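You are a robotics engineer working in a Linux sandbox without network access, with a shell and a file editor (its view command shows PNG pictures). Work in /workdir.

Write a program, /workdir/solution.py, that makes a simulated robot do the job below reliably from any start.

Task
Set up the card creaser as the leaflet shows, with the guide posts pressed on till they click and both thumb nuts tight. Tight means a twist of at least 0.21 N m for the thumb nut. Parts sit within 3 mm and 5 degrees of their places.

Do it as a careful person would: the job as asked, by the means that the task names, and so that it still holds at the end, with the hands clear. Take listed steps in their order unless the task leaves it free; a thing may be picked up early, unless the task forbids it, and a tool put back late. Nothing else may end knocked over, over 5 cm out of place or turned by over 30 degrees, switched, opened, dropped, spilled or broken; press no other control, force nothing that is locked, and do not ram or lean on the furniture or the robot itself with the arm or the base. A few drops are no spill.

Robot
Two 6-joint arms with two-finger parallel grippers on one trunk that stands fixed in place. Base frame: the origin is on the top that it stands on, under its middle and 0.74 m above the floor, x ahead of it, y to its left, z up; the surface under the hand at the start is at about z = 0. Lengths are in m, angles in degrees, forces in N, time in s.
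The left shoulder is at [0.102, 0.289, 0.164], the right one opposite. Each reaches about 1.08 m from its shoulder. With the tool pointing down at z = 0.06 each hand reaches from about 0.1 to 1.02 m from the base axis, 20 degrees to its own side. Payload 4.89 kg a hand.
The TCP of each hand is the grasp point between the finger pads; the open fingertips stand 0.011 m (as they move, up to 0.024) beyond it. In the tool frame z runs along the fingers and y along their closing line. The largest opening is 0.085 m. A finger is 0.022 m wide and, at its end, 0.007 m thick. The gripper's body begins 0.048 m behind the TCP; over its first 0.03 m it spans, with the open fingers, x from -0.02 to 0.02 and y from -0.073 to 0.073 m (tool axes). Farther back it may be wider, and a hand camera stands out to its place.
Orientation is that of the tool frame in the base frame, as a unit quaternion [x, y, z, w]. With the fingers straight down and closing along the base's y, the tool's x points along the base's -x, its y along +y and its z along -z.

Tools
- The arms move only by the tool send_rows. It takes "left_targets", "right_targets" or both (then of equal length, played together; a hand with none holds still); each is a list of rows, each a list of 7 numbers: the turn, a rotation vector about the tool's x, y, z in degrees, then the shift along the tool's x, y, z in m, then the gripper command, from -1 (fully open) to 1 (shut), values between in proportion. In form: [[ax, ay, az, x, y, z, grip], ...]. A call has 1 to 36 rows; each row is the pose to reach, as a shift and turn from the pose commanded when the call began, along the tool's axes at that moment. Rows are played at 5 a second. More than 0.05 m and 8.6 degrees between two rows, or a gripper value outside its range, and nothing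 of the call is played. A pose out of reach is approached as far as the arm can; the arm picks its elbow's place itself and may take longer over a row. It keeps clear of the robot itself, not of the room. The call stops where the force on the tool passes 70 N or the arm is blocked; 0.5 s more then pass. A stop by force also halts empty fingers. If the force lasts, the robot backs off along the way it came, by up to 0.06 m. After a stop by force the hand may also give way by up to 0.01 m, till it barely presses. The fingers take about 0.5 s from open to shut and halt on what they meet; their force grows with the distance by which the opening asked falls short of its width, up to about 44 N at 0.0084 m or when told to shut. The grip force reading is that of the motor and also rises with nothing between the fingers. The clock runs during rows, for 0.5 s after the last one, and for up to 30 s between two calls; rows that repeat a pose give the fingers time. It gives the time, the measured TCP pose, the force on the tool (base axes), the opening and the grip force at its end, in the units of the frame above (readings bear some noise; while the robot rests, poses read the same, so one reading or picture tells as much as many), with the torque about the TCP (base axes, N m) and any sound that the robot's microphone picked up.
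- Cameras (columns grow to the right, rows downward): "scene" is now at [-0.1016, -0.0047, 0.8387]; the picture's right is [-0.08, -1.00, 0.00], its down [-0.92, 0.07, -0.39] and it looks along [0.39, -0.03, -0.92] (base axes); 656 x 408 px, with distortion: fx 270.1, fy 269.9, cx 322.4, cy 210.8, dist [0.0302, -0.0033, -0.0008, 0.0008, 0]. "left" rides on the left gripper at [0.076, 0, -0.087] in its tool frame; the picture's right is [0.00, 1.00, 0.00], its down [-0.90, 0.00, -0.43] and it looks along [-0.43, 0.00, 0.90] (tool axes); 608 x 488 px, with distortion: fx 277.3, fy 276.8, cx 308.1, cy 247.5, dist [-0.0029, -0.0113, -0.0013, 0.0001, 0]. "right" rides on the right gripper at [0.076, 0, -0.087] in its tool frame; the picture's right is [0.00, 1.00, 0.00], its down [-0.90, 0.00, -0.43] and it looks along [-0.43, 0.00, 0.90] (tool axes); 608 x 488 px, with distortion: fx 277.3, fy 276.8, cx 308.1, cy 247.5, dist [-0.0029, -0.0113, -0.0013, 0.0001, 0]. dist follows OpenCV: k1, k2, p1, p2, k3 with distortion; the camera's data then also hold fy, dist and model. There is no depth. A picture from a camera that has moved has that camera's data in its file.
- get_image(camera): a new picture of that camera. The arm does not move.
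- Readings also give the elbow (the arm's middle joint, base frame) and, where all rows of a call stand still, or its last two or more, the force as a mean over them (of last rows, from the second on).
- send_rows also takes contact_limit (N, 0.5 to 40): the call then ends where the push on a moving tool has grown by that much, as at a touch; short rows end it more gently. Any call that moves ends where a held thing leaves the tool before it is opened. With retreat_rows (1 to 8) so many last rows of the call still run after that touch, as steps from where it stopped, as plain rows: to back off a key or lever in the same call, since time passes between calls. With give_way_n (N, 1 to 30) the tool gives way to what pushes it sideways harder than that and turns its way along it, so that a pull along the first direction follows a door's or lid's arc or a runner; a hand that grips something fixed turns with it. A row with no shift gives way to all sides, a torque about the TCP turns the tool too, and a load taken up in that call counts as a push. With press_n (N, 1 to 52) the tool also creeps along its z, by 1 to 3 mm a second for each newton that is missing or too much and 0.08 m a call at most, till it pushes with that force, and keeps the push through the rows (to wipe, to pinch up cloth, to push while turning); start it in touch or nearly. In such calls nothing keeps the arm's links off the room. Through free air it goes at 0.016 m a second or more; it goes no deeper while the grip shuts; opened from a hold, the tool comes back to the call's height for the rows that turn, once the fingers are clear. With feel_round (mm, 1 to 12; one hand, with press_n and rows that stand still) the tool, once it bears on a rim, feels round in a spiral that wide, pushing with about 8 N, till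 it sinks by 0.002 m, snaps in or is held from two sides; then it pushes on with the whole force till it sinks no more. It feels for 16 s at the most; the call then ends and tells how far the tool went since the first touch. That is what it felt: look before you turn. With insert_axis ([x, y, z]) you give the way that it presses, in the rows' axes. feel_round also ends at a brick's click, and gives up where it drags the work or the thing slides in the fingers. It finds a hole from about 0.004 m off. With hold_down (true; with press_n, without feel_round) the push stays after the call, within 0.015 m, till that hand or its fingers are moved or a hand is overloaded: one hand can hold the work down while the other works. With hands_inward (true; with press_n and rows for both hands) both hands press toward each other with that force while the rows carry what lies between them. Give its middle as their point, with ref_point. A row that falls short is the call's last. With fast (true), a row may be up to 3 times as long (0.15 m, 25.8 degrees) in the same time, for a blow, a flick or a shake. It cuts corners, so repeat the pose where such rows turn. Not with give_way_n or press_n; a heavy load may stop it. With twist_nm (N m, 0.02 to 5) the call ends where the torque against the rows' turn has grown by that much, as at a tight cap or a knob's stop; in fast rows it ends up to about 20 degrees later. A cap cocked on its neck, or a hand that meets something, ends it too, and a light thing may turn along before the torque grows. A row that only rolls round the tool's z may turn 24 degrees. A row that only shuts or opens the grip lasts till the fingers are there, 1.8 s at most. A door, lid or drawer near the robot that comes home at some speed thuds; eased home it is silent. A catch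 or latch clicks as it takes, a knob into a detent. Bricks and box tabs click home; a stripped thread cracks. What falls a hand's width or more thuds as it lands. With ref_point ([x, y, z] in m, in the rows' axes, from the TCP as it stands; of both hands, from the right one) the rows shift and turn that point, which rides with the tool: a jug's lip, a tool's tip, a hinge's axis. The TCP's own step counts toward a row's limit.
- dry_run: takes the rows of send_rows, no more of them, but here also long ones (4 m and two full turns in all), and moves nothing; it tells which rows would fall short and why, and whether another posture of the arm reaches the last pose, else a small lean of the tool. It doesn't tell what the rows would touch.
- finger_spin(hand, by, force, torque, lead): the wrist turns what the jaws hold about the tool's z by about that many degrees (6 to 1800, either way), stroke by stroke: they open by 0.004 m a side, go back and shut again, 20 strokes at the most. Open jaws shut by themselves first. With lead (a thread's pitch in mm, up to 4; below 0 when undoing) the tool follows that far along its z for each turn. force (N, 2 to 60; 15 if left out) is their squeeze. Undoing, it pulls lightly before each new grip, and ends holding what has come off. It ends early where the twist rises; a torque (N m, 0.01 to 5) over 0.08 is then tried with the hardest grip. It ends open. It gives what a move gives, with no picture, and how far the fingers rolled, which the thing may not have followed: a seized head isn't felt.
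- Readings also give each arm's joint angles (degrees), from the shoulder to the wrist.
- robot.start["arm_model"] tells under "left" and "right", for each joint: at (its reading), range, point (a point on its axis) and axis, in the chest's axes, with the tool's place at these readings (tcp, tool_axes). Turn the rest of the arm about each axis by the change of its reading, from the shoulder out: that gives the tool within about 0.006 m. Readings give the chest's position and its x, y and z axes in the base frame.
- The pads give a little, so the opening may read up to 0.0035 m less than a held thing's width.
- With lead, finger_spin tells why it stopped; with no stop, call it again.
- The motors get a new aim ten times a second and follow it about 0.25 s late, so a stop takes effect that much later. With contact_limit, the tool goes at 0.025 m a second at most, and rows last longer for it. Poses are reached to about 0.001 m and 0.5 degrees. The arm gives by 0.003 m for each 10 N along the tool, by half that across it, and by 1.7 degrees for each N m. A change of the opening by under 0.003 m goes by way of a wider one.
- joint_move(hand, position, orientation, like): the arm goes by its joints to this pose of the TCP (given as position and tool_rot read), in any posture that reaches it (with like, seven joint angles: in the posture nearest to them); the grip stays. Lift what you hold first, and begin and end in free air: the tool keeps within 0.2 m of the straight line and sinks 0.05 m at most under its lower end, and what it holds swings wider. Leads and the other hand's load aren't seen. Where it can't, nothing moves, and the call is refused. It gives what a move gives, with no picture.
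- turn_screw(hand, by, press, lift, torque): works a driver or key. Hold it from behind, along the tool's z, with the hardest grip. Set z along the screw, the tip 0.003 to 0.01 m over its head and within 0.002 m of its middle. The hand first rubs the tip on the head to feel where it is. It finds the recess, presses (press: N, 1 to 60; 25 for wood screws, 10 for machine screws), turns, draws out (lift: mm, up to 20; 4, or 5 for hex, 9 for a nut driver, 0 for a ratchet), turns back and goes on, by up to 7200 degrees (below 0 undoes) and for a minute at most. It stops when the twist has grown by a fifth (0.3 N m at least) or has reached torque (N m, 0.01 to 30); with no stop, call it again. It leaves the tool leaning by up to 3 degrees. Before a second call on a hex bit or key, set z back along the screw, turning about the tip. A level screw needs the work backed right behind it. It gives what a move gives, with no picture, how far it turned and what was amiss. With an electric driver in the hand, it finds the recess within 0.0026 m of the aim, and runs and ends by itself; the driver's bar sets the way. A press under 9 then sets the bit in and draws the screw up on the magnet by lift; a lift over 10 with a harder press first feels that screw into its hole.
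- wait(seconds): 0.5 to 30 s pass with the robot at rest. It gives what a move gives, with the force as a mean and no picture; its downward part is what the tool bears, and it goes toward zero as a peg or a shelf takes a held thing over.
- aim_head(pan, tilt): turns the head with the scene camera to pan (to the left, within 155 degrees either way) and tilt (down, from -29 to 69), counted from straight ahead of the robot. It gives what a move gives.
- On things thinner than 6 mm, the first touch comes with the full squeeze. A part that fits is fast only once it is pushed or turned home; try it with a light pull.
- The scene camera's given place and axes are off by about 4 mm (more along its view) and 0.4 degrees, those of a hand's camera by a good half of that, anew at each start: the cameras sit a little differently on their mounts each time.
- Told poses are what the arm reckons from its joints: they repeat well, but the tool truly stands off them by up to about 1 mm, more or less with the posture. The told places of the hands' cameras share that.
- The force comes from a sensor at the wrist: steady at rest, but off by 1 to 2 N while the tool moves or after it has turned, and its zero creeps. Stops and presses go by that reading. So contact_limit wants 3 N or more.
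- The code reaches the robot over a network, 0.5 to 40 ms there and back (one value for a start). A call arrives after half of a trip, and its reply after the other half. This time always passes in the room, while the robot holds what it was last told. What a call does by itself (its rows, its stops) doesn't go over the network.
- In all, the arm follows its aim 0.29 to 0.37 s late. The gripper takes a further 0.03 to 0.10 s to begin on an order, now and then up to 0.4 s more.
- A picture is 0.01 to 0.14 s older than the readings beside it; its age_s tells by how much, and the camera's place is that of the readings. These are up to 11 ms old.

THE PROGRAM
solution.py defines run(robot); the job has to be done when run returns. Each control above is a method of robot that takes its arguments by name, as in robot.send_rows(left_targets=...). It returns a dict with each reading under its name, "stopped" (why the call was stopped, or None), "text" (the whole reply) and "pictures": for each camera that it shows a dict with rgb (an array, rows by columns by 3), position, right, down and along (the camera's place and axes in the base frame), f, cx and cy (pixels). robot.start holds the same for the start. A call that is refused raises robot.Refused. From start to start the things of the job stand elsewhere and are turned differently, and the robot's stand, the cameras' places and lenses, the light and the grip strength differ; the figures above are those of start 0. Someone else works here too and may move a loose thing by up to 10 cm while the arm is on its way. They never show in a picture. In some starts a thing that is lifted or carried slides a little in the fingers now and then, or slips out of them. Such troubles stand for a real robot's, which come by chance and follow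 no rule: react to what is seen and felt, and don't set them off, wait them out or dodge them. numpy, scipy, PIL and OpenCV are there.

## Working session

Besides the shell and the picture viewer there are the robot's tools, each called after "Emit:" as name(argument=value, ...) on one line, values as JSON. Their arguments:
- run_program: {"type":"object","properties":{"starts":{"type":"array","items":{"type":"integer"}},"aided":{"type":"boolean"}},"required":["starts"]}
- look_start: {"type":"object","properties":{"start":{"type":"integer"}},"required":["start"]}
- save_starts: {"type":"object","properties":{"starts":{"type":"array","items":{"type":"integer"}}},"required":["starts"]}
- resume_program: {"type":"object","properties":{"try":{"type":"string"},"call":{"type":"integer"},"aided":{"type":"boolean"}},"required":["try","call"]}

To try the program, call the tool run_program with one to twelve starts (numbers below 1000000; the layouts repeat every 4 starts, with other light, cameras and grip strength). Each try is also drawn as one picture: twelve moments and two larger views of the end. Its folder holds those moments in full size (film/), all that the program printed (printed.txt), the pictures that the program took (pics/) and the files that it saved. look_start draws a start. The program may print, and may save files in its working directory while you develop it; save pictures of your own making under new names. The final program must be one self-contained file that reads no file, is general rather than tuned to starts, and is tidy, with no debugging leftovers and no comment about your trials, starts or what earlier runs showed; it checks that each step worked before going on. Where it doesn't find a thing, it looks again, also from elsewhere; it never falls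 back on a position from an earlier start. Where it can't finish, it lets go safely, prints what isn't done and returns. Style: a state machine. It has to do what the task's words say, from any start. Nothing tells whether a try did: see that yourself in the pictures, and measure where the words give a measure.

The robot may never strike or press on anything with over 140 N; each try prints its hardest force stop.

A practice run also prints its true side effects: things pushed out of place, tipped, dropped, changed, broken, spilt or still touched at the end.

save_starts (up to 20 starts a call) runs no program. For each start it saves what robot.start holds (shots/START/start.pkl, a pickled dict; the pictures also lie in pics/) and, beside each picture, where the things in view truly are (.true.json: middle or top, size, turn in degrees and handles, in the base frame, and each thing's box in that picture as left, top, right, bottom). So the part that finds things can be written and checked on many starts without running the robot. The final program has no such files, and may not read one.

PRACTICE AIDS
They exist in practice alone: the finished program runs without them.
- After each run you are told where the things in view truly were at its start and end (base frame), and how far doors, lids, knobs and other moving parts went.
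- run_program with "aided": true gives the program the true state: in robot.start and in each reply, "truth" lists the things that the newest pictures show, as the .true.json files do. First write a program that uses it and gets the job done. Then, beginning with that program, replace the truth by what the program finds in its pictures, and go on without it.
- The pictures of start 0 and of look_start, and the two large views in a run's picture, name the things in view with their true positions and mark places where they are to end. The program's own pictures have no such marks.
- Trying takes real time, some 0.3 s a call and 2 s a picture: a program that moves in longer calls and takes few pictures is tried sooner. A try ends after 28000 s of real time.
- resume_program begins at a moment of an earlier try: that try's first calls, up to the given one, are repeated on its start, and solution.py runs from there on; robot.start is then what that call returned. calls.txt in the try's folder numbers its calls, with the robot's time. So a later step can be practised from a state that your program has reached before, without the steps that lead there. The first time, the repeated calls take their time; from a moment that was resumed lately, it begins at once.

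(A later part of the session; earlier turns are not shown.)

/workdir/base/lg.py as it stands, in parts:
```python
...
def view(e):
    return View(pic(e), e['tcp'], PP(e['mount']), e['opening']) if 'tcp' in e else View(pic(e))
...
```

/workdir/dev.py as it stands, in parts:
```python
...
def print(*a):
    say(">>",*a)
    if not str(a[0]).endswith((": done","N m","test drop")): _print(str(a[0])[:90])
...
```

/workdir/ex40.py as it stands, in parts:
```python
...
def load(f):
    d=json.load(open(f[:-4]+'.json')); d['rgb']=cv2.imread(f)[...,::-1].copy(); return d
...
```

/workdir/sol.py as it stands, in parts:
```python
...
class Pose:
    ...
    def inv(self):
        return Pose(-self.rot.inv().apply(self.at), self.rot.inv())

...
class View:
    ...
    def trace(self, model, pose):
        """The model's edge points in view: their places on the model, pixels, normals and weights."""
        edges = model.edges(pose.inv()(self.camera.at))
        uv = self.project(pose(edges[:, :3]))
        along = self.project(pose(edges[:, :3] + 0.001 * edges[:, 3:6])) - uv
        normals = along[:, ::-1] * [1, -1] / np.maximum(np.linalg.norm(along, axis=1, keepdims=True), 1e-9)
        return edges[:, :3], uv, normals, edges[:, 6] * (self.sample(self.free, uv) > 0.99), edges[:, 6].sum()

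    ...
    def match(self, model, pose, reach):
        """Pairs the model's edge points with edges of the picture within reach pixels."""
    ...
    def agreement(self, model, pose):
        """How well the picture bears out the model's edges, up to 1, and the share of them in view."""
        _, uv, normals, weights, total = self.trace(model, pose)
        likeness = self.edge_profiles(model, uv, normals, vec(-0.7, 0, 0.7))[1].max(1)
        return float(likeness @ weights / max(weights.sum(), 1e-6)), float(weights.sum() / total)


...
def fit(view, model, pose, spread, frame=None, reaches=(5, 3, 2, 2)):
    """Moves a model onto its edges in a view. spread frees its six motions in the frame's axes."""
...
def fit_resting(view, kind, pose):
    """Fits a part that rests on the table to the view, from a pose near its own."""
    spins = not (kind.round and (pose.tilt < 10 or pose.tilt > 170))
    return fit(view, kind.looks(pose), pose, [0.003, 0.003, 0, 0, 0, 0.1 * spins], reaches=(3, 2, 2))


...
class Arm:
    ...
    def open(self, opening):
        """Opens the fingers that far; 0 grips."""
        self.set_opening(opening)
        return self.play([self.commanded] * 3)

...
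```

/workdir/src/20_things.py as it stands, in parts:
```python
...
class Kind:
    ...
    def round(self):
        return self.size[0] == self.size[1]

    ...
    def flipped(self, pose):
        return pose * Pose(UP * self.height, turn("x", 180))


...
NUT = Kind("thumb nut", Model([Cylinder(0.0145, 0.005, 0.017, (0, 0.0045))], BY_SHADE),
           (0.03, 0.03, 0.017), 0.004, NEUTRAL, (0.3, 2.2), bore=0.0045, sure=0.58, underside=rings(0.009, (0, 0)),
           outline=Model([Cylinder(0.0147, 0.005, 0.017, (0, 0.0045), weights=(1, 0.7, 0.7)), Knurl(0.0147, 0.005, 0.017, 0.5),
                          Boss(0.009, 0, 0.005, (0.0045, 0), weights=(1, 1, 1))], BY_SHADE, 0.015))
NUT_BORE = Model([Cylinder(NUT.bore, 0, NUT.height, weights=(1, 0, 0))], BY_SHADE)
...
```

View /workdir/v/a.png

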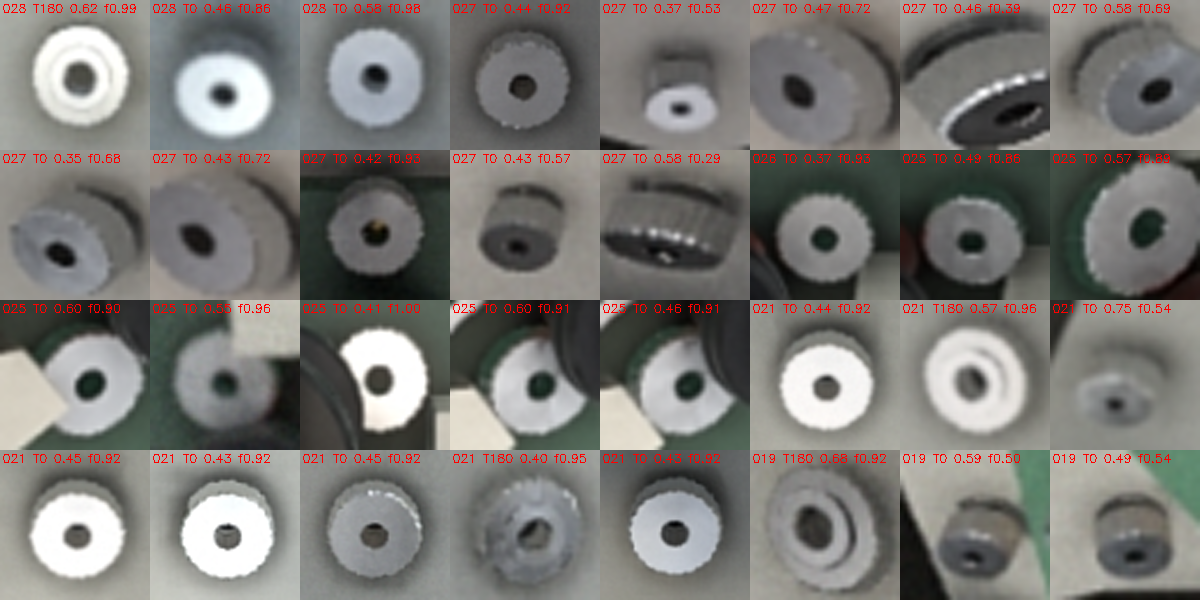

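```bash
cd /workdir && cat > t9.py <<'E'
from lg import *
import collections
rows=pickle.load(open('nutset.pkl','rb')); R=collections.defaultdict(list); F=collections.defaultdict(list)
def peak(v,m,p,reach):
    w=v.match(m,p,reach)[3]; return w.sum()/max(v.trace(m,p)[3].sum(),1e-6)
for run,i,e,t in rows:
    v=view(e); c=np.array(t['centre']); P=NUT.flipped(Pose(c-NUT.middle)); eye=P.inv()(v.camera.at); f=-eye[2]/np.linalg.norm(eye)
    if v.agreement(NUT.model,P)[1]<0.8 or f<0.25: continue
    k=int(round(t['tilt']/180)*180); A=fit_resting(v,NUT,P); S=[0.002,0.002,0.0005,0,0,0]
    m=fit(v,NUT.underside,A,S,reaches=(4,3,2)); B=fit(v,NUT_BORE,A,S,reaches=(4,3,2))
    F[k].append(f)
    for n,val in dict(old=v.agreement(NUT.underside,m)[0],oldpeak=peak(v,NUT.underside,m,1.5),bore=v.agreement(NUT.underside,B)[0],borepeak=peak(v,NUT.underside,B,1.5),borepeak2=peak(v,NUT.underside,B,2),restpeak=peak(v,NUT.underside,A,2)).items(): R[n,k].append(val)
for n in ('old','oldpeak','bore','borepeak','borepeak2','restpeak'):
    g=lambda k,hi:np.sort(np.array(R[n,k])[(np.array(F[k])>0.75)==hi]).round(2)
    print(n,'| top: up',g(0,True)[-5:],'down',g(180,True)[:5],'| obl: up',g(0,False)[-4:],'down',g(180,False)[:4])
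E
python3 t9.py
```

```text
old | top: up [0.55 0.57 0.58 0.6  0.6 ] down [0.4  0.54 0.57 0.62 0.68] | obl: up [0.58 0.59 0.6  0.75] down [0.7  0.71 0.74 0.76]
oldpeak | top: up [0.38 0.41 0.43 0.45 0.46] down [0.45 0.47 0.48 0.48 0.5 ] | obl: up [0.45 0.48 0.51 0.68] down [0.65 0.7  0.7  0.75]
bore | top: up [0.16 0.18 0.19 0.26 0.69] down [0.13 0.43 0.51 0.52 0.72] | obl: up [0.76 0.85 0.87 0.88] down [0.68 0.71 0.72 0.74]
borepeak | top: up [0.17 0.19 0.2  0.26 0.27] down [0.25 0.26 0.48 0.58 0.58] | obl: up [0.26 0.33 0.37 0.39] down [0.6  0.69 0.72 0.75]
borepeak2 | top: up [0.2  0.21 0.23 0.27 0.27] down [0.27 0.29 0.48 0.59 0.6 ] | obl: up [0.39 0.39 0.52 0.56] down [0.69 0.72 0.74 0.76]
restpeak | top: up [0.19 0.19 0.28 0.28 0.33] down [0.27 0.28 0.48 0.57 0.6 ] | obl: up [0.46 0.48 0.48 0.7 ] down [0.72 0.72 0.77 0.77]
```

```bash
cd /workdir; ls; wc -l src/*; cat build.sh; cat src/40_find.py
```

```text
after.sh
am.py
base
bore.py
build.sh
cal.pkl
chk1.py
cover.py
cover2.py
cover3.py
cr.py
d1.txt
d2.txt
data.py
det.pkl
det1.py
det2.py
det3.py
det_018.txt
det_base.txt
det_new.txt
dev.py
dims.py
dims2.py
dims3.py
drops.py
e1.py
e2.py
e3.py
e4.py
e5.py
e6.py
ed.py
elb.py
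ev.sh
evn.py
evs.py
ex40.py
ex40b.py
ex46.py
exp_lie.py
exp_tuck.py
fake.py
fake2.py
fake3.py
fal.py
final_a.py
fp.py
held.pkl
held1.py
held2.py
held3.py
held4.py
held5.py
hook_drop.py
hook_plate.py
hook_res.py
lg.py
lib0.py
lib1.py
meas.py
mkres.py
mkset.py
moved.py
nutset.pkl
oddset.pkl
ov.py
ov2.py
p1.py
p2.py
p3.py
pics
post1.py
posts.pkl
runs
shots
show.sh
sol.py
solution.py
src
src_v1
src_v2
src_v3
src_v4
src_v5
start0
t1.py
t2.py
t3.py
t4.py
t5.py
t6.py
t7.py
t8.py
t9.py
tones.py
top.py
tune.py
tune2.py
v
x.npy
  198 src/10_shapes.py
  200 src/20_things.py
  127 src/30_view.py
  243 src/40_find.py
  248 src/50_arm.py
   98 src/60_table.py
   83 src/65_grasp.py
  610 src/70_job.py
 1807 total
#!/bin/bash
# usage: build.sh [extra dev files...]
cd /workdir; cat src/[0-9]*.py > sol.py; cat sol.py "$@" > solution.py


# ---------------------------------------------------------------- finding things

GRID = 0.0015


@dataclass(eq=False)
class Sighting:
    kind: Kind
    pose: Pose
    score: float
    range: float = 0.0
    proof: float = 0.0                  # how plainly it showed which of its ends is which

    @property
    def centre(self):
        return self.pose(self.kind.middle)

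    @property
    def axis(self):
        return self.pose.rot.apply(UP)

    @property
    def lying(self):
        return 45 < self.pose.tilt < 135

    @property
    def facing(self):
        """The heading of its upright axis if it lies, else that of its length."""
        return heading(self.axis) if self.lying else self.pose.yaw

    @property
    def sure(self):
        if self.kind is GUIDE and self.pose.tilt > 45:
            return 0.72
        if self.lying:
            return 0.42 if self.kind is NUT else float(np.clip(self.kind.sure, 0.6, 0.66))
        return self.kind.sure


def likely_poses(view, model, rest, yaws, area, count):
    """Where in the area the model, lying as rest says and turned by one of the yaws, best suits the edges."""
    edges = model.edges(rest.inv()(UP * 50))
    points, tangents = rest(edges[:, :3]), rest.rot.apply(edges[:, 3:6])
    level = float(np.median(points[:, 2]))
    reach = int(np.abs(points[:, :2]).max() * 1.42 / GRID) + 3
    xs, ys = (np.arange(low - reach * GRID, high + reach * GRID, GRID) for low, high in area)
    flat, valid = view.from_above(xs, ys, level)
    dx, dy = (slope * np.float32(model.gains) for slope in slopes_of(flat))
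    valid = cv2.erode(valid.astype(np.float32), np.ones((3, 3)))
    norm = valid / ((dx * dx + dy * dy).sum(2) + (0.7 * view.noise_floor(model, flat)) ** 2)
    lie = [np.float32(part.sum(2) * norm) for part in (dy * dy - dx * dx, -2 * dx * dy)]
    best, best_yaw = np.full(valid.shape, -1.0), np.zeros(valid.shape)
    for yaw in yaws:
        where = np.round(turn("z", yaw).apply(points)[:, 1::-1] / GRID).astype(int) + reach
        twice = 2 * (np.arctan2(tangents[:, 1], tangents[:, 0]) + np.radians(yaw))
        total = 0
        for image, wave in zip(lie, (np.cos(twice), np.sin(twice))):
            kernel = np.zeros((2 * reach + 1,) * 2, np.float32)
            np.add.at(kernel, tuple(where.T), wave * edges[:, 6] / edges[:, 6].sum())
            total = total + cv2.filter2D(image, -1, cv2.GaussianBlur(kernel, (0, 0), 0.6))
        best_yaw[total > best] = yaw
        best = np.maximum(best, total)
    best[:reach] = best[-reach:] = best[:, :reach] = best[:, -reach:] = -1
    peaks = np.argwhere((best == maximum_filter(best, 9)) & (best > 0.22))
    peaks = sorted(map(tuple, peaks), key=lambda peak: -best[peak])[:count]
    return [Pose(vec(xs[j], ys[i], 0), turn("z", best_yaw[i, j])) * rest for i, j in peaks]


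def colour_of(view, points):
    uv = view.project(points)
    uv = uv[view.sample(view.free, uv) > 0.99]
    return np.median(view.sample(view.image, uv), axis=0) + 1 if len(uv) else np.ones(3)


def table_colour(view, centre, radius):
    for margins in ((0.012, 0.03, 0.05), (0.08, 0.11)):
        points = np.vstack([arc_edge(vec(*centre[:2], 0), radius + margin, 1)[:, :3] for margin in margins])
        bare = view.sample(view.bare, view.project(points)) > 0.99
        if bare.mean() > 0.3:
            break
    return colour_of(view, points[bare] if bare.any() else points)


def tone(colour, white):
    """Brightness over that of white, and red-green and yellow-blue over brightness."""
    shade, red, yellow = TONES @ (colour / white)
    return shade, red / shade, yellow / shade


def within(values, bounds):
    return all(low <= value <= high for value, (low, high) in zip(values, bounds))


def tone_of(view, kind, pose):
    skin = pose(kind.skin())
    white = table_colour(view, pose(kind.middle), max(kind.size) / 2)
    return tone(colour_of(view, skin[skin[:, 2] >= skin[:, 2].mean()]), white)


def has_colour(view, kind, pose):
    return within(tone_of(view, kind, pose), (kind.shade, *kind.hue))


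def square(centre, half):
    return [(c - half, c + half) for c in centre[:2]]


def fit_resting(view, kind, pose):
    """Fits a part that rests on the table to the view, from a pose near its own."""
    spins = not (kind.round and (pose.tilt < 10 or pose.tilt > 170))
    return fit(view, kind.looks(pose), pose, [0.003, 0.003, 0, 0, 0, 0.1 * spins], reaches=(3, 2, 2))


def fit_again(view, part):
    """Fits a known part to the view of a hand over it. That shows a lying one end on, so it stays put lengthwise."""
    model = part.kind.looks(part.pose)
    pose = (fit(view, model, part.pose, [0, 0.003, 0, 0, 0, 0.1], turn("z", part.facing), (3, 2, 2))
            if part.lying else fit_resting(view, part.kind, part.pose))
    return replace(part, pose=pose), view.agreement(model, pose)[0] / part.sure


def judge(view, kind, pose):
    """Rates the guess that such a part rests about there, by its edges and its colour."""
    pose = fit_resting(view, kind, pose)
    score, share = view.agreement(kind.looks(pose), pose)
    plausible = share > 0.55 and has_colour(view, kind, pose)
    return Sighting(kind, pose, score * plausible * min(1.0, 0.55 + 0.6 * share),
                    float(np.linalg.norm(view.camera.at - pose.at)))


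def overlap(view, a, b):
    """Whether two sightings claim much the same pixels, or some of the same table."""
    def shared(outline):
        hulls = [cv2.convexHull(np.float32(outline(part.pose(part.kind.corners())))) for part in (a, b)]
        return cv2.intersectConvexConvex(*hulls)[0] / min(map(cv2.contourArea, hulls))

    return shared(view.project) > 0.55 or shared(lambda corners: 1000 * corners[:, :2]) > 0.15


def is_same(a, b):
    """Whether two sightings put the same kind at much the same place and in the same posture, but for its ends."""
    return a.kind is b.kind and gap(a.centre, b.centre) < 0.012 and abs(a.axis @ b.axis) > 0.9


def right_way_up(view, part, earlier):
    """Tells a part's ends apart by the one toward the camera, unless they showed more plainly earlier."""
    def facing(pose):
        eye = pose.inv()(view.camera.at)
        return -eye[2] / np.linalg.norm(eye)

    kind = part.kind
    if not kind.underside:
        return part
    toward, away = sorted((part.pose, kind.flipped(part.pose)), key=facing, reverse=True)
    mark = fit(view, kind.underside, fit_resting(view, kind, toward), [0.002, 0.002, 0.0005, 0, 0, 0], reaches=(4, 3, 2))
    marked = facing(toward) > 0.25 and view.agreement(kind.underside, mark)[0] > 0.5
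    pose = toward if marked else away if facing(toward) > 0.25 else part.pose
    proof = facing(toward) + 0.2 * marked
    for old in earlier:
        if is_same(old, part) and min(old.proof, 0.7) > proof:
            pose, proof = toward if old.axis @ toward.rot.apply(UP) > 0 else away, old.proof
    return replace(part, pose=fit_resting(view, kind, pose), proof=proof)


def is_borne(pose, kind, level, plate, fallen):
    """Whether there is something under a part at that level; one that fell may lean on the plate's edge."""
    inside = PLATE_HALF - np.abs(plate.inv()(pose(kind.middle))[:2]).max()
    return inside > 0.005 if level else inside < (0.005 if fallen else -0.006)


def find_parts(view, kinds, area, plate, fallen):
    """All guesses at parts of these kinds in the area; fallen kinds may lie any way, and on the plate too."""
    found = []
    for kind in kinds:
        for (rest, yaws), level in product(kind.postures(kind in fallen), (0, PLATE_TOP) if kind in fallen else (0,)):
            poses = [pose for pose in likely_poses(view, kind.looks(rest), rest.moved(UP * level), yaws, area, 40)
                     if is_borne(pose, kind, level, plate, kind in fallen) and has_colour(view, kind, pose)]
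            found += [judge(view, kind, pose) for pose in poses[:10]]
    for part in found:
        if part.kind is NUT and NUT in fallen and not part.lying:       # on its rim it looks much alike, but for the bore
            part.score = min(part.score, view.agreement(NUT_BORE, part.pose)[0] - 0.15)
    return found


def is_seated(view, kind, seat):
    pose = fit(view, kind.model, seat, [0.0004, 0.0004, 0.002, 0, 0, 0 if kind.round else 0.03], reaches=(2, 2))
    score, share = view.agreement(kind.model, pose)
    enough = 0.12 if kind is GROOVED else 0.35      # the black wheel stands out little from the plate
    return score > enough and share > 0.7 and np.linalg.norm(pose.at - seat.at) < 0.004


def find_plate(view, area):
    """The plate's pose, turned by its amber dot; None where the view doesn't show it."""
    best, best_score = None, 0.3
    face = np.array([(x, y, PLATE_TOP) for x, y in rectangle(0.04, 0.055) + rectangle(0.068, 0.045)])
    for rough in likely_poses(view, PLATE, Pose(np.zeros(3)), range(0, 180, 4), area, 6):
        white = table_colour(view, rough.at, 1.3 * PLATE_HALF)
        turns = [rough * Pose(np.zeros(3), turn("z", 90 * k)) for k in range(4)]
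        amber = [tone(colour_of(view, pose(vec(0, DOT_Y, PLATE_TOP))), white)[2] for pose in turns]
        pose = fit(view, PLATE, turns[int(np.argmax(amber))], [0.005, 0.005, 0, 0, 0, 0.05])
        score = view.agreement(PLATE, pose)[0]
        if score > best_score and max(amber) > 0.25 and within(tone(colour_of(view, pose(face)), white)[1:], GLOSSY_GREEN):
            best, best_score = pose, score
    return best


def calibrate(views, plate):
    """The plate's pose and the camera's mount that together explain views taken with the hand turned."""
    mount = CAMERA_MOUNT
    spread = np.r_[0.01, 0.01, 0, 0, 0, 0.1, [0.003] * 3, [0.002] * 3]
    for reach, models in [(r, [PLATE]) for r in (10, 6, 3)] + [(r, [PLATE, SHAFTS]) for r in (5, 3, 2, 2)]:
        matches = [(view, *view.match(model, plate, reach)) for view in views for model in models]

        def misfit(step):
            return np.concatenate([
                ((view.project(plate.nudged(step[:6])(points), view.tool * mount.nudged(step[6:])) - found) * normals).sum(1)
                for view, points, found, normals, _ in matches])

        step = solve(misfit, np.concatenate([match[-1] for match in matches]), spread, reach / 4)
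        plate, mount = plate.nudged(step[:6]), mount.nudged(step[6:])
        for view in views:
            view.camera = view.tool * mount
    return plate, mount


def find_held(view, kind, expected):
    """A held part's pose in the tool frame. It counts as sunk, or as swung, only where that suits the picture better."""
    def best_fit(xs, zs, spread):
        poses = [fit(view, kind.model, view.tool * expected.moved(vec(x, 0, z)), spread, view.tool.rot, (4, 3, 2, 2))
                 for x, z in product(xs, zs)]
        pose = max(poses, key=lambda pose: view.agreement(kind.model, pose)[0])
        return view.agreement(kind.model, pose)[0], view.tool.inv() * pose

    score, held = best_fit([0], [0], [0.002, 0.0003, 0, 0, 0, 0])
    sunk_score, sunk = best_fit([0], (0.002, 0.005, 0.008, 0.012), [0, 0.0003, 0.003, 0, 0, 0])
    if sunk_score > score + (-0.05 if held.at[0] > expected.at[0] + 0.001 else 0.1):
        score, held = sunk_score, sunk
    swung_score, swung = best_fit((-0.005, 0, 0.005), (-0.003, 0.002, 0.007), [0.003, 0.0003, 0.003, 0, 0.08, 0])
    if swung_score > max(score + 0.2, 0.8 * kind.sure):
        return swung
    return held if score > 0.4 * kind.sure else expected
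```

```bash
cd /workdir; cat t9.py; cat src/20_things.py
```

```text
from lg import *
import collections
rows=pickle.load(open('nutset.pkl','rb')); R=collections.defaultdict(list); F=collections.defaultdict(list)
def peak(v,m,p,reach):
    w=v.match(m,p,reach)[3]; return w.sum()/max(v.trace(m,p)[3].sum(),1e-6)
for run,i,e,t in rows:
    v=view(e); c=np.array(t['centre']); P=NUT.flipped(Pose(c-NUT.middle)); eye=P.inv()(v.camera.at); f=-eye[2]/np.linalg.norm(eye)
    if v.agreement(NUT.model,P)[1]<0.8 or f<0.25: continue
    k=int(round(t['tilt']/180)*180); A=fit_resting(v,NUT,P); S=[0.002,0.002,0.0005,0,0,0]
    m=fit(v,NUT.underside,A,S,reaches=(4,3,2)); B=fit(v,NUT_BORE,A,S,reaches=(4,3,2))
    F[k].append(f)
    for n,val in dict(old=v.agreement(NUT.underside,m)[0],oldpeak=peak(v,NUT.underside,m,1.5),bore=v.agreement(NUT.underside,B)[0],borepeak=peak(v,NUT.underside,B,1.5),borepeak2=peak(v,NUT.underside,B,2),restpeak=peak(v,NUT.underside,A,2)).items(): R[n,k].append(val)
for n in ('old','oldpeak','bore','borepeak','borepeak2','restpeak'):
    g=lambda k,hi:np.sort(np.array(R[n,k])[(np.array(F[k])>0.75)==hi]).round(2)
    print(n,'| top: up',g(0,True)[-5:],'down',g(180,True)[:5],'| obl: up',g(0,False)[-4:],'down',g(180,False)[:4])


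# ---------------------------------------------------------------- the gripper

FULL_OPENING = 0.0852


def fingertip(opening):
    """How far the fingertips stand beyond the TCP; they swing on links."""
    return 0.0235 - 0.0572 * (1 - np.sqrt(1 - ((opening / 2 - 0.007) / 0.0572) ** 2))


def slab(x, *profile):
    """Corners of a convex body in the tool frame: a profile of (y, z) points drawn out between two x."""
    return np.array([(xi, y, z) for xi in x for y, z in profile])


def finger_blocks(opening):
    y, z = opening / 2, fingertip(opening)
    side = [slab((-0.011, 0.011), (y, z), (y + 0.007, z), (y + 0.013, z - 0.022), (y + 0.013, z - 0.038), (y, z - 0.038)),
            slab((-0.0137, 0.0137), (y + 0.007, z - 0.038), (y + 0.018, z - 0.036), (y + 0.036, z - 0.05),
                 (0.073, -0.075), (0.06, -0.09), (0.02, -0.09)),
            slab((-0.02, 0.02), (y + 0.001, z - 0.043), (y + 0.013, z - 0.038), (0.02, -0.085), (0.006, -0.085))]
    palm = slab((-0.02, 0.014), (-0.04, -0.052), (0.04, -0.052), (0.04, -0.09), (-0.04, -0.09))
    return side + [block * [1, -1, 1] for block in side] + [palm]


@lru_cache(maxsize=32)
def hand_points(opening):
    """Points all over the hand, with its camera and the wrist behind it, in the tool frame."""
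    boxes = [((-0.038, 0.038), 0.038, -0.084, -0.16), ((-0.054, -0.03), 0.017, -0.083, -0.122),
             ((0.038, 0.098), 0.014, -0.083, -0.118), ((-0.05, 0.05), 0.05, -0.17, -0.32)]
    blocks = finger_blocks(opening) + [slab(x, (-y, near), (y, near), (y, far), (-y, far)) for x, y, near, far in boxes]
    return np.vstack([np.linspace(a, b, int(np.linalg.norm(b - a) / 0.007) + 2)
                      for block in blocks for a, b in combinations(block, 2)])


def tool_turn(yaw, lean=0.0):
    """Fingers down; at yaw 0 they close along y, with the camera on the robot's side. lean lowers the camera."""
    return turn("z", yaw) * turn("y", 180 - lean)


@dataclass
class Column:
    """An obstacle: a rectangle with rounded corners, drawn out upward."""
    place: Pose
    half: tuple
    radius: float
    top: float
    bottom: float = -1.0

    def distance(self, points, under):
        outside = np.maximum(np.abs(self.place.inv()(points)[:, :2]) - self.half, 0)
        beyond = np.maximum(points[:, 2] - self.top, self.bottom - points[:, 2] if under else -1.0)
        return float(np.maximum(np.linalg.norm(outside, axis=1) - self.radius, beyond).min())


def pillar(xy, radius, top, bottom=-1.0):
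    return Column(Pose(vec(*xy[:2], 0)), (0, 0), radius, top, bottom)


def clearance(points, columns, under=False):
    """The least distance of the points from the columns; the room under a column counts only where asked for."""
    middle, extent = points.mean(0), np.ptp(points[:, :2], axis=0).max()
    near = [c for c in columns if gap(c.place.at, middle) < extent + max(c.half) + c.radius + 0.1]
    return min([column.distance(points, under) for column in near], default=1.0)


# ---------------------------------------------------------------- the creaser and its parts
# The plate's frame has its origin on the table and y toward the amber dot.

PLATE_HALF, PLATE_TOP = 0.08, 0.014
SHAFT_Y, SHAFT_RADIUS, SHOULDER, STUD_TOP = 0.0255, 0.008, 0.165, 0.191
DOT_Y, PIN_TOP = 0.064, 0.026
SCREWS = rectangle(0.0659, 0.0659)
POST_PINS, GUIDE_PINS = [(0.056, -0.0106), (0.056, 0.0106)], [(-0.056, -0.018), (-0.056, 0.018)]
PLATE = Model([Prism(rectangle(PLATE_HALF, PLATE_HALF), 0, PLATE_TOP, ((0, DOT_Y, 0.007), (0, -DOT_Y, 0.007)), (0.5, 0, 0))]
              + [Cylinder(0.006, PLATE_TOP, 0.02, xy=xy, weights=(1, 0, 0)) for xy in SCREWS], BY_COLOUR)
SHAFTS = Model([Cylinder(radius, low, high, xy=(0, y), weights=(1, 0.6, 0)) for y in (SHAFT_Y, -SHAFT_Y)
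                for radius, low, high in ((SHAFT_RADIUS, 0.11, 0.1643), (0.004, 0.175, 0.1895))], BY_COLOUR)


@dataclass(eq=False)
class Kind:
    """A kind of part. It stands on z = 0 of its own frame, with its length along x."""
    name: str
    model: Model
    size: tuple
    grip: float                         # height of the fingertips over its underside
    hue: tuple                          # bounds on red-green and yellow-blue, each over brightness
    shade: tuple = (0.0, 9.0)           # bounds on its brightness over the table's
    bore: float = 0.0
    sure: float = 0.78                  # the agreement of edges at which it counts as seen
    underside: Model = None             # what shows on top when it stands on its head; None if both ends are alike
    outline: Model = None               # what shows when it has fallen over, where the model doesn't serve for that

    @property
    def round(self):
        return self.size[0] == self.size[1]

    @property
    def height(self):
        return self.size[2]

    @property
    def middle(self):
        return UP * self.height / 2

    def looks(self, pose):
        return self.outline if self.outline and pose.tilt > 45 else self.model

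    def skin(self):
        """Points just inside the material, to read its colour at."""
        if self.round:
            ring = arc_edge(np.zeros(3), (self.size[0] / 2 + self.bore) / 2, 1)[:, :2]
        else:
            ring = np.array(list(product((-0.42, -0.3, 0.3, 0.42), (-0.25, 0.25)))) * self.size[:2]
        return np.array([(*xy, z * self.height) for xy in ring for z in (0.05, 0.95)])

    def corners(self):
        """Points whose hull holds the part."""
        ring = arc_edge(np.zeros(3), self.size[0] / 2, 1)[:, :2] if self.round else rectangle(*np.divide(self.size[:2], 2))
        return np.array([(*xy, z) for xy in ring for z in (0, self.height)])

    def resting(self, rot):
        """The pose in which it rests on the table, turned by rot, with its middle over the origin."""
        return Pose(vec(*-rot.apply(self.middle)[:2], -rot.apply(self.corners())[:, 2].min()), rot)

    def postures(self, fallen):
        """How it may rest, each with the yaws that look different."""
        ends = (0, 180) if fallen and self.underside else (0,)
        found = [(turn("x", end), [0] if self.round else range(0, 180, 6)) for end in ends]
        if fallen:
            axes = "y" if self.round else "x" if self.size[0] > 5 * self.height else "yx"   # a long part won't stay on end
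            found += [(turn(axis, 90), range(0, 180 * len(ends), 8)) for axis in axes]
        return [(self.resting(rot), yaws) for rot, yaws in found]

    def flipped(self, pose):
        return pose * Pose(UP * self.height, turn("x", 180))


def rings(radius, *places):
    return Model([Cylinder(radius, 0, 0, xy=xy, weights=(1, 0, 0.01)) for xy in places], BY_SHADE)


def spacer(name, height, grip, hue):
    model = Model([Cylinder(0.014, 0, height, (0.0085, 0.0085))], BY_COLOUR)
    return Kind(name, model, (0.028, 0.028, height), grip, hue, bore=0.0085)


NEUTRAL = ((-0.12, 0.12), (-0.3, 0.3))
GREEN = ((-0.9, -0.15), (-0.35, 0.35))
GLOSSY_GREEN = ((-0.9, -0.07), (-0.35, 0.35))
GUIDE_JAW = [(0.028, -0.012), (0.028, 0.012), (0.007, 0.012), (0.001, 0.002), (0.001, -0.002), (0.007, -0.012)]

RED = spacer("red spacer", 0.037, 0.024, ((0.45, 3.0), (0.0, 1.5)))
BLUE = spacer("blue spacer", 0.068, 0.048, ((-0.9, -0.1), (-2.0, -0.35)))
YELLOW = spacer("yellow spacer", 0.018, 0.002, ((-0.1, 0.27), (0.3, 1.0)))
RIDGED = Kind("ridged wheel", Model([Cylinder(0.023, 0, 0.014, (0.009, 0.009), weights=(1, 0, 0)),
                                     Cylinder(0.025, 0.0065, 0.0075, weights=(0, 0, 0.3))], BY_COLOUR),
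              (0.05, 0.05, 0.014), 0.002, ((0.05, 0.6), (0.5, 1.5)), bore=0.009, sure=0.62)
GROOVED = Kind("grooved wheel", Model([Cylinder(0.0247, 0, 0.014, (0.0092, 0.0092))], BY_SHADE),
               (0.05, 0.05, 0.014), 0.002, NEUTRAL, (0.0, 0.75), bore=0.009, sure=0.72)
POST = Kind("guide post", Model([Cylinder(0.0098, 0, 0.047, (0.004, 0), weights=(1, 1, 0.5))], BY_SHADE),
            (0.02, 0.02, 0.048), 0.022, NEUTRAL, (0.8, 1.9), bore=0.003, sure=0.54, underside=rings(0.004, (0, 0)))
NUT = Kind("thumb nut", Model([Cylinder(0.0145, 0.005, 0.017, (0, 0.0045))], BY_SHADE),
           (0.03, 0.03, 0.017), 0.004, NEUTRAL, (0.3, 2.2), bore=0.0045, sure=0.58, underside=rings(0.009, (0, 0)),
           outline=Model([Cylinder(0.0147, 0.005, 0.017, (0, 0.0045), weights=(1, 0.7, 0.7)), Knurl(0.0147, 0.005, 0.017, 0.5),
                          Boss(0.009, 0, 0.005, (0.0045, 0), weights=(1, 1, 1))], BY_SHADE, 0.015))
NUT_BORE = Model([Cylinder(NUT.bore, 0, NUT.height, weights=(1, 0, 0))], BY_SHADE)
GUIDE = Kind("card guide", Model([Prism([(s * x, s * y) for x, y in GUIDE_JAW], 0, 0.045, weights=(1, 0.3, 0.2))
                                  for s in (1, -1)], BY_SHADE), (0.056, 0.024, 0.045), 0.019, NEUTRAL, (0.9, 9.0),
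             sure=0.5, underside=rings(0.0035, (0.018, 0), (-0.018, 0)),
             outline=Model([Block((0.056, 0.024, 0.045))], BY_SHADE))
BAR = Kind("bridge bar", Model([Prism(rectangle(0.05, 0.014), 0, 0.012, ((SHAFT_Y, 0, 0.0046), (-SHAFT_Y, 0, 0.0046)))],
                               BY_COLOUR), (0.1, 0.028, 0.012), 0.0015, GREEN)
KINDS = (POST, GUIDE, RED, RIDGED, GROOVED, BLUE, YELLOW, BAR, NUT)


@dataclass
class Step:
    kind: Kind
    seat: Pose                          # where the part belongs, in the plate's frame

    def __str__(self):
        y = self.seat.at[1]
        return self.kind.name + ("" if y == 0 else " on the amber side" if y > 0 else " on the black side")


def leaflet_steps():
    """The order of the leaflet. Within a pair, the side last worked on comes first."""
    across = turn("z", -90)
    steps = [Step(POST, Pose(vec(*pin, PLATE_TOP))) for pin in POST_PINS]
    steps.append(Step(GUIDE, Pose(vec(*np.mean(GUIDE_PINS, axis=0), PLATE_TOP), across)))
    level, order = PLATE_TOP, 1
    for pair in ((RED, RED), (RIDGED, GROOVED), (BLUE, BLUE), (RIDGED, GROOVED), (YELLOW, YELLOW)):
        steps += [Step(kind, Pose(vec(0, y, level))) for kind, y in zip(pair, (SHAFT_Y, -SHAFT_Y))][::order]
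        level, order = level + pair[0].height, -order
    steps.append(Step(BAR, Pose(vec(0, 0, SHOULDER), across)))
    return steps + [Step(NUT, Pose(vec(0, y, SHOULDER + BAR.height))) for y in (SHAFT_Y, -SHAFT_Y)]
```

```bash
cd /workdir; cat src/70_job.py | sed -n 1,330p
```

```text
# ---------------------------------------------------------------- the job

PALM_ON_STUD = 0.144                    # the lowest that the TCP can go over a shaft
CLEAR = OVER_ALL + 0.03                 # the height at which an empty hand passes over everything
NUT_PITCH_MM, NUT_RUN = 1.25, 0.008
NUT_TORQUE, PROOF_TORQUE = 0.3, 0.26    # in N m; 0.21 counts as tight
TRIES_PER_STEP = 24


class Job:
    """The state machine: each state does its piece of work and returns the next state."""

    def __init__(self, robot):
        self.robot = robot
        self.arms = [Arm(robot, "right"), Arm(robot, "left")]
        self.table = Table()
        self.todo = leaflet_steps()
        self.unproven = [step for step in self.todo if step.kind is NUT]
        self.rough_plate = self.part = self.grasp = self.held = self.seat = None
        self.tries = self.misses = 0
        self.barred = set()             # the arms and leans with which a hand was stopped on its way to the part

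    def run(self):
        state = self.locate_plate
        while state:
            try:
                state = state()
            except (Trouble, self.robot.Refused, ValueError, cv2.error) as trouble:
                print(f"{self.todo[0] if self.todo else 'finishing'}: {trouble}")
                state = self.after_trouble(state)

    # ------------------------------------------------------------ helpers

    @property
    def step(self):
        return self.todo[0]

    @property
    def hang(self):
        """How far what the hand carries can reach under the TCP."""
        return max(0.03, np.linalg.norm(self.held(self.step.kind.corners())[:, ::2], axis=1).max())

    @property
    def over_loose(self):
        """The level that clears every loose part, wherever it may have been moved to."""
        tops = [column_of(part.kind, part.pose).top for part in self.table.loose]
        return max(tops + [step.kind.height for step in self.todo[1:]] + [PIN_TOP]) + 0.012

    @property
    def entry(self):
        """The level at which the part meets its pins, shaft or stud."""
        return PIN_TOP if self.step.kind in (POST, GUIDE) else STUD_TOP if self.step.kind in (BAR, NUT) else SHOULDER

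    def again(self, state):
        """Counts a try at the present step, and gives up after too many."""
        self.tries += 1
        return state if self.tries <= TRIES_PER_STEP else self.give_up

    def other(self, arm):
        return self.arms[arm is self.arms[0]]

    def take_over(self, arm, idle_station="parked"):
        """Makes this arm the working one, with the other out of its way."""
        idle = self.other(arm)
        if idle.station is None and arm.station != "tucked":
            idle.stand_by("parked")
        if idle.station != idle_station or arm.station == "tucked":
            self.park_both()
            idle.stand_by(idle_station)
        self.arm, arm.station = arm, None

    def park_both(self):
        for arm in sorted(self.arms, key=lambda arm: arm.station == "tucked"):
            arm.stand_by("parked")

    def observe(self, view, area):
        kinds = [kind for kind in KINDS if any(step.kind is kind for step in self.todo)]
        return self.table.note(view, self.arm.plate, area, kinds)

    def known(self):
        return [part for part in self.table.loose if part.kind is self.step.kind]

    def look_toward(self, spot, bearings):
        """Looks at a spot of the table from high up, along the first bearing that the arm can take."""
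        self.arm.set_opening(FULL_OPENING)
        for bearing in bearings:
            stand = Pose(vec(*spot[:2], 0.25) + turn("z", bearing).apply([0.05, 0, 0]), tool_turn(bearing))
            way = self.arm.route([stand])
            if way:
                self.arm.move(*way)
                self.observe(self.arm.look(), square(spot, 0.22))
                return

    def rank_grasps(self, arm, part, leans, makeshift=False):
        """The grasps that leave room round the hand, best first."""
        obstacles = self.table.obstacles(arm.plate, but=part)
        over_it = arm is self.arm and gap(arm.pose.at, part.centre) < 0.03
        ranked = []
        for grasp in (makeshifts_of if makeshift else grasps_of)(part, leans):
            if not (arm.may_reach(grasp.tool) and arm.keeps_off(grasp.tool, obstacles)):
                continue
            points, room = grasp.tool(hand_points(grasp.opening)), grasp.room(obstacles)
            if room < 0.003:
                grasp.opening = grasp.width + LETTING_GO
                if room < -0.004 or grasp.room(obstacles) < (0.0003 if makeshift else 0.001):
                    continue
            roll, yaw = arm.roll(grasp.tool)
            crowding = max(0, 0.25 - gap(grasp.tool(CAMERA_MOUNT.at), self.other(arm).base))
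            turning = 0.2 * min(abs(yaw - arm.yaw), 30) if over_it else 0.02 * abs(yaw - self.fitting_yaw(self.step, arm))
            if toward_leaflet(points) < 0.09:
                ranked.append((-1000 * min(room, 0.02) + 0.5 * abs(grasp.lean) - 0.1 * grasp.lean + 0.1 * max(0, abs(roll) - 120)
                               + 60 * (toward_leaflet(points) + crowding) + turning + grasp.flaw, grasp))
        return best_first(ranked)

    @staticmethod
    def fitting_yaw(step, arm):
        """The hand works across the shafts, with its camera on the outer side of the one that it fits to."""
        return arm.plate.yaw - 90 * (np.sign(step.seat.at[1]) or arm.side)

    def holds(self):
        return abs(self.arm.opening - self.grasp.width + 0.0008) < 0.003

    def take_hold(self, aimed):
        """Closes the fingers, which were aimed at that pose; tells whether they have the part."""
        arm = self.arm
        arm.hold(self.grasp.width)
        if not self.holds():
            print(f"{self.step}: the fingers didn't close on it")
            arm.open(self.grasp.opening)
            return False
        offset = arm.pose.inv()((aimed * self.grasp.held).at) - self.grasp.held.at
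        self.held = self.grasp.held.moved(offset * [1, 0, 1])
        self.table.forget(self.part)
        self.misses, self.barred = 0, set()
        return True

    def see_held(self):
        """Measures the part in the fingers again; tells whether it is still there."""
        view = self.arm.look()
        if self.holds():
            self.held = find_held(view, self.step.kind, self.held)
        return self.holds()

    def sits_well(self):
        """Whether the part is held straight and deep enough to be fitted; a nut has to turn about the tool's axis."""
        kind = self.step.kind
        aside, _, sunk = self.held(kind.middle) - self.grasp.held(kind.middle)
        limits = (2.5, 0.0012, 0.003) if kind is NUT else (4, 0.003, kind.height - kind.grip - 0.005)
        return all(np.abs([swing_of(self.held), aside, sunk]) < limits)

    def tool_at(self, level):
        """The tool's pose that puts the held part straight over its seat, with its underside at that level."""
        return self.seat.moved(UP * (level - self.seat.at[2])) * self.held.inv()

    def threshold(self):
        """Where fitting begins: over the shafts, or for a part that goes on pins, low down beside its seat."""
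        if self.entry > PIN_TOP:
            return self.tool_at(OVER_ALL)
        tool = self.tool_at(self.over_loose)
        across = tool.rot.apply([0, 1, 0])
        return tool.moved(0.05 * across * np.sign(across @ (self.seat.at - self.arm.plate.at)))

    def low_ways(self, goal):
        """Ways that keep the held part low, so that it can't fall far; it turns and changes level over a free spot."""
        arm, level = self.arm, self.over_loose + self.hang
        start, end = raised(arm.commanded, level), raised(goal, level)
        obstacles, loose = self.table.obstacles(arm.plate), [column_of(part.kind, part.pose) for part in self.table.loose]
        body = np.vstack([hand_points(self.grasp.width + LETTING_GO), self.held(self.step.kind.corners())])
        room = min([0.008] + [clearance(pose(body), obstacles) - 0.001 for pose in (start, end)])
        reach = max(toward_leaflet(pose(body)) for pose in (start, end)) + 0.002

        def is_clear(pose):
            points = pose(body)
            return toward_leaflet(points) < reach and arm.keeps_off(pose, obstacles) and clearance(points, obstacles) > room

        costed = []
        for spot in SPOTS:
            free = clearance(spot[None], obstacles)
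            if free > 0.025:
                track = np.vstack([np.linspace(pose.at * [1, 1, 0], spot, 12) for pose in (start, end)])
                costed.append((sum(gap(spot, pose.at) * pose.at[2] for pose in (start, end))
                               - 0.4 * min(free, 0.05) - 0.2 * min(clearance(track, loose), 0.03)
                               - 0.2 * min([0.33] + [gap(spot, each.base) for each in self.arms]), spot))
        stops = [(start.at[2], start.rot), (level, start.rot), (level, end.rot), (end.at[2], end.rot)]
        for spot in best_first(costed):
            way = [start] + [Pose(spot + UP * height, rot) for height, rot in stops] + [end]
            if all(map(is_clear, arm.path(way, 0.02, 12))):
                yield way

    def laden_route(self, goals):
        return self.arm.route(goals, self.hang, self.low_ways(goals[0]))

    def release_level(self):
        """How low the hand can take the part; on a shaft the palm meets the stud, and the part slides the rest."""
        level = self.seat.at[2]
        return level if self.step.kind in (POST, GUIDE) else level + max(0.0, PALM_ON_STUD - self.tool_at(level).at[2])

    def seats(self):
        """The turns in which the held part may go to its seat, best first."""
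        arm, kind = self.arm, self.step.kind
        outer = self.fitting_yaw(self.step, arm)
        swings = np.arange(-15, 15.1, 1.5) if kind is POST else [0]
        seats = [Pose(arm.plate(self.step.seat.at), turn("z", outer + half + swing)) for half in (0, 180) for swing in swings]
        if kind is not POST:
            return seats
        hand = hand_points(self.grasp.width + LETTING_GO)
        columns = [column for column in self.table.fixed(arm.plate) if column.top > PIN_TOP]
        rooms = [clearance((seat * self.held.inv())(hand), columns) for seat in seats]
        return best_first((-room + 2e-6 * abs(wrap(seat.yaw - outer)), seat) for room, seat in zip(rooms, seats) if room > 0.001)

    def let_go(self):
        self.held = None
        self.arm.open(self.grasp.width + LETTING_GO)

    # ------------------------------------------------------------ states: getting to know the table

    def locate_plate(self):
        self.rough_plate = find_plate(View(self.robot.start["pictures"]["scene"]), WORK_AREA)
        for pan, tilt in ((0, 67), (25, 55), (-25, 55)):
            if not self.rough_plate:
                self.park_both()
                self.robot.aim_head(pan=pan, tilt=tilt)
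                self.rough_plate = find_plate(View(self.robot.get_image(camera="scene")["pictures"]["scene"]), WORK_AREA)
        if self.rough_plate:
            return self.calibrate_hands
        print("the base plate is nowhere to be seen")
        return self.give_up

    def calibrate_hands(self):
        """Each hand looks at the plate from four sides, which also shows the parts round it."""
        arm = next((arm for arm in self.arms[::-1] if arm.plate is None), None)
        if arm is None:
            return self.choose
        self.take_over(arm)
        views = []
        for yaw in (-90, 0, 90, 180):
            arm.travel(self.rough_plate * Pose(UP * 0.235, tool_turn(-arm.side * yaw)), hang=0.02)
            views.append(arm.look())
        found = [plate for plate in (find_plate(view, square(self.rough_plate.at, 0.04)) for view in views) if plate]
        if not found:
            raise Trouble(f"the {arm.name} camera doesn't show the base plate")
        plate, mount = calibrate(views, Pose(np.mean([plate.at for plate in found], axis=0), found[0].rot))
        if min(view.agreement(PLATE, plate)[0] for view in views) < 0.55:
            self.rough_plate = found[0]
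            raise Trouble(f"the {arm.name} camera's views of the base plate don't agree")
        arm.plate, arm.mount, self.rough_plate = plate, mount, plate
        for view in views:
            self.observe(view, WORK_AREA)
        self.look_toward(plate.at + vec(0.03, 0.2 * arm.side, 0), [arm.side * bearing for bearing in (90, 45, 0)])
        return self.calibrate_hands

    def search_near(self):
        """Looks for the part round the place where it was last."""
        last, yaw = self.part.centre, self.arm.yaw
        self.table.forget(self.part)
        self.arm.rise(CLEAR)
        for swing in (0, 120, -120):
            self.look_toward(last, [yaw + swing, yaw + 1.5 * swing + 30])
            if any(gap(part.centre, last) < 0.15 for part in self.known()):
                return self.choose
        return self.search_table if self.step.kind in self.table.fallen else self.choose

    def search_table(self):
        """Looks all over the table, till it shows a part of the kind that wasn't known."""
        count, middle = len(self.known()), self.arm.plate.at
        side = np.sign(self.step.seat.at[1]) or self.arm.side
        spots = [vec(x, y, 0) for x, y in product((0.38, 0.13), (-0.28, -0.08, 0.16, 0.34))]
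        spots.sort(key=lambda spot: (side * spot[1] < 0, -spot[0], abs(spot[1])))
        for spot in spots + [vec(0.4, -0.6, 0), vec(0.4, 0.5, 0)]:
            near = min(self.arms, key=lambda arm: gap(arm.base, spot))
            crossing = gap(near.base, spot) < 0.25
            self.take_over(self.other(near) if crossing else near, "tucked" if crossing else "parked")
            self.look_toward(spot + 0.25 * (middle - spot), heading(spot - middle) + vec(0, 45, -45, 90, -90, 180))
            if len(self.known()) > count:
                break
        if self.known():
            return self.choose
        if self.step.kind not in self.table.fallen:
            self.table.fallen.add(self.step.kind)
            return self.search_table
        print(f"no {self.step.kind.name} is to be seen")
        return self.give_up

    # ------------------------------------------------------------ states: fetching a part

    def choose(self):
        if not self.todo:
            return self.prove_tight
        if not self.known():
            return self.again(self.search_table)
        side = np.sign(self.step.seat.at[1])
        self.part = max(self.known(), key=lambda part: side * part.centre[1] + 4 * min(part.score - part.kind.sure, 0.12))
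        return self.again(self.approach)

    def approach(self):
        """Brings a hand over the part: the near one, else the far one, with the fingers leaning if need be."""
        near = min(self.arms, key=lambda arm: gap(arm.base, self.part.centre))
        far, leaning, any_lean = self.other(near), (15, -15, 30, -30), range(-60, 46, 15)
        options = [(near, RIGHTING), (far, RIGHTING)] if self.part.pose.tilt > 45 else []
        options += [(near, (0,)), (far, (0,)), (far, leaning), (near, leaning)]
        makeshifts = [(near, any_lean), (far, any_lean)]
        for arm, leans in makeshifts + options if self.misses > 2 else options + makeshifts:
            open_leans = [lean for lean in leans if (arm, lean) not in self.barred]
            for self.grasp in self.rank_grasps(arm, self.part, open_leans, leans is any_lean)[:16]:
                self.take_over(arm, "parked" if arm is near else "tucked")
                way = arm.route([self.grasp.hover, self.grasp.tool, raised(self.grasp.entry, CLEAR + 0.03)])
                if way:
                    arm.set_opening(self.grasp.opening)
                    arm.move(*way[:-2])
                    return self.aim
        self.table.forget(self.part)
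        raise Trouble("no hand can get at it")

    def aim(self):
        """Looks at the part from close over it, since it may have been moved."""
        last, view = self.part, self.arm.look()
        leeway = 0.01 if last.pose.tilt < 10 else 0.02
        seen = [part for part in self.observe(view, square(last.centre, 0.13))
                if part.kind is last.kind and gap(part.centre, last.centre) < leeway]
        self.table.remember(last)
        if last.lying and all(part.score < last.score - 0.1 for part in seen):
            again, agreement = fit_again(view, last)
            seen = [again] if agreement > 0.5 else seen
        seen = seen or self.table.find(view, self.arm.plate, square(last.centre, 0.8 * leeway), [last.kind],
                                       0.75 if last.lying else 0.4)
        if not seen:
            return self.missed
```

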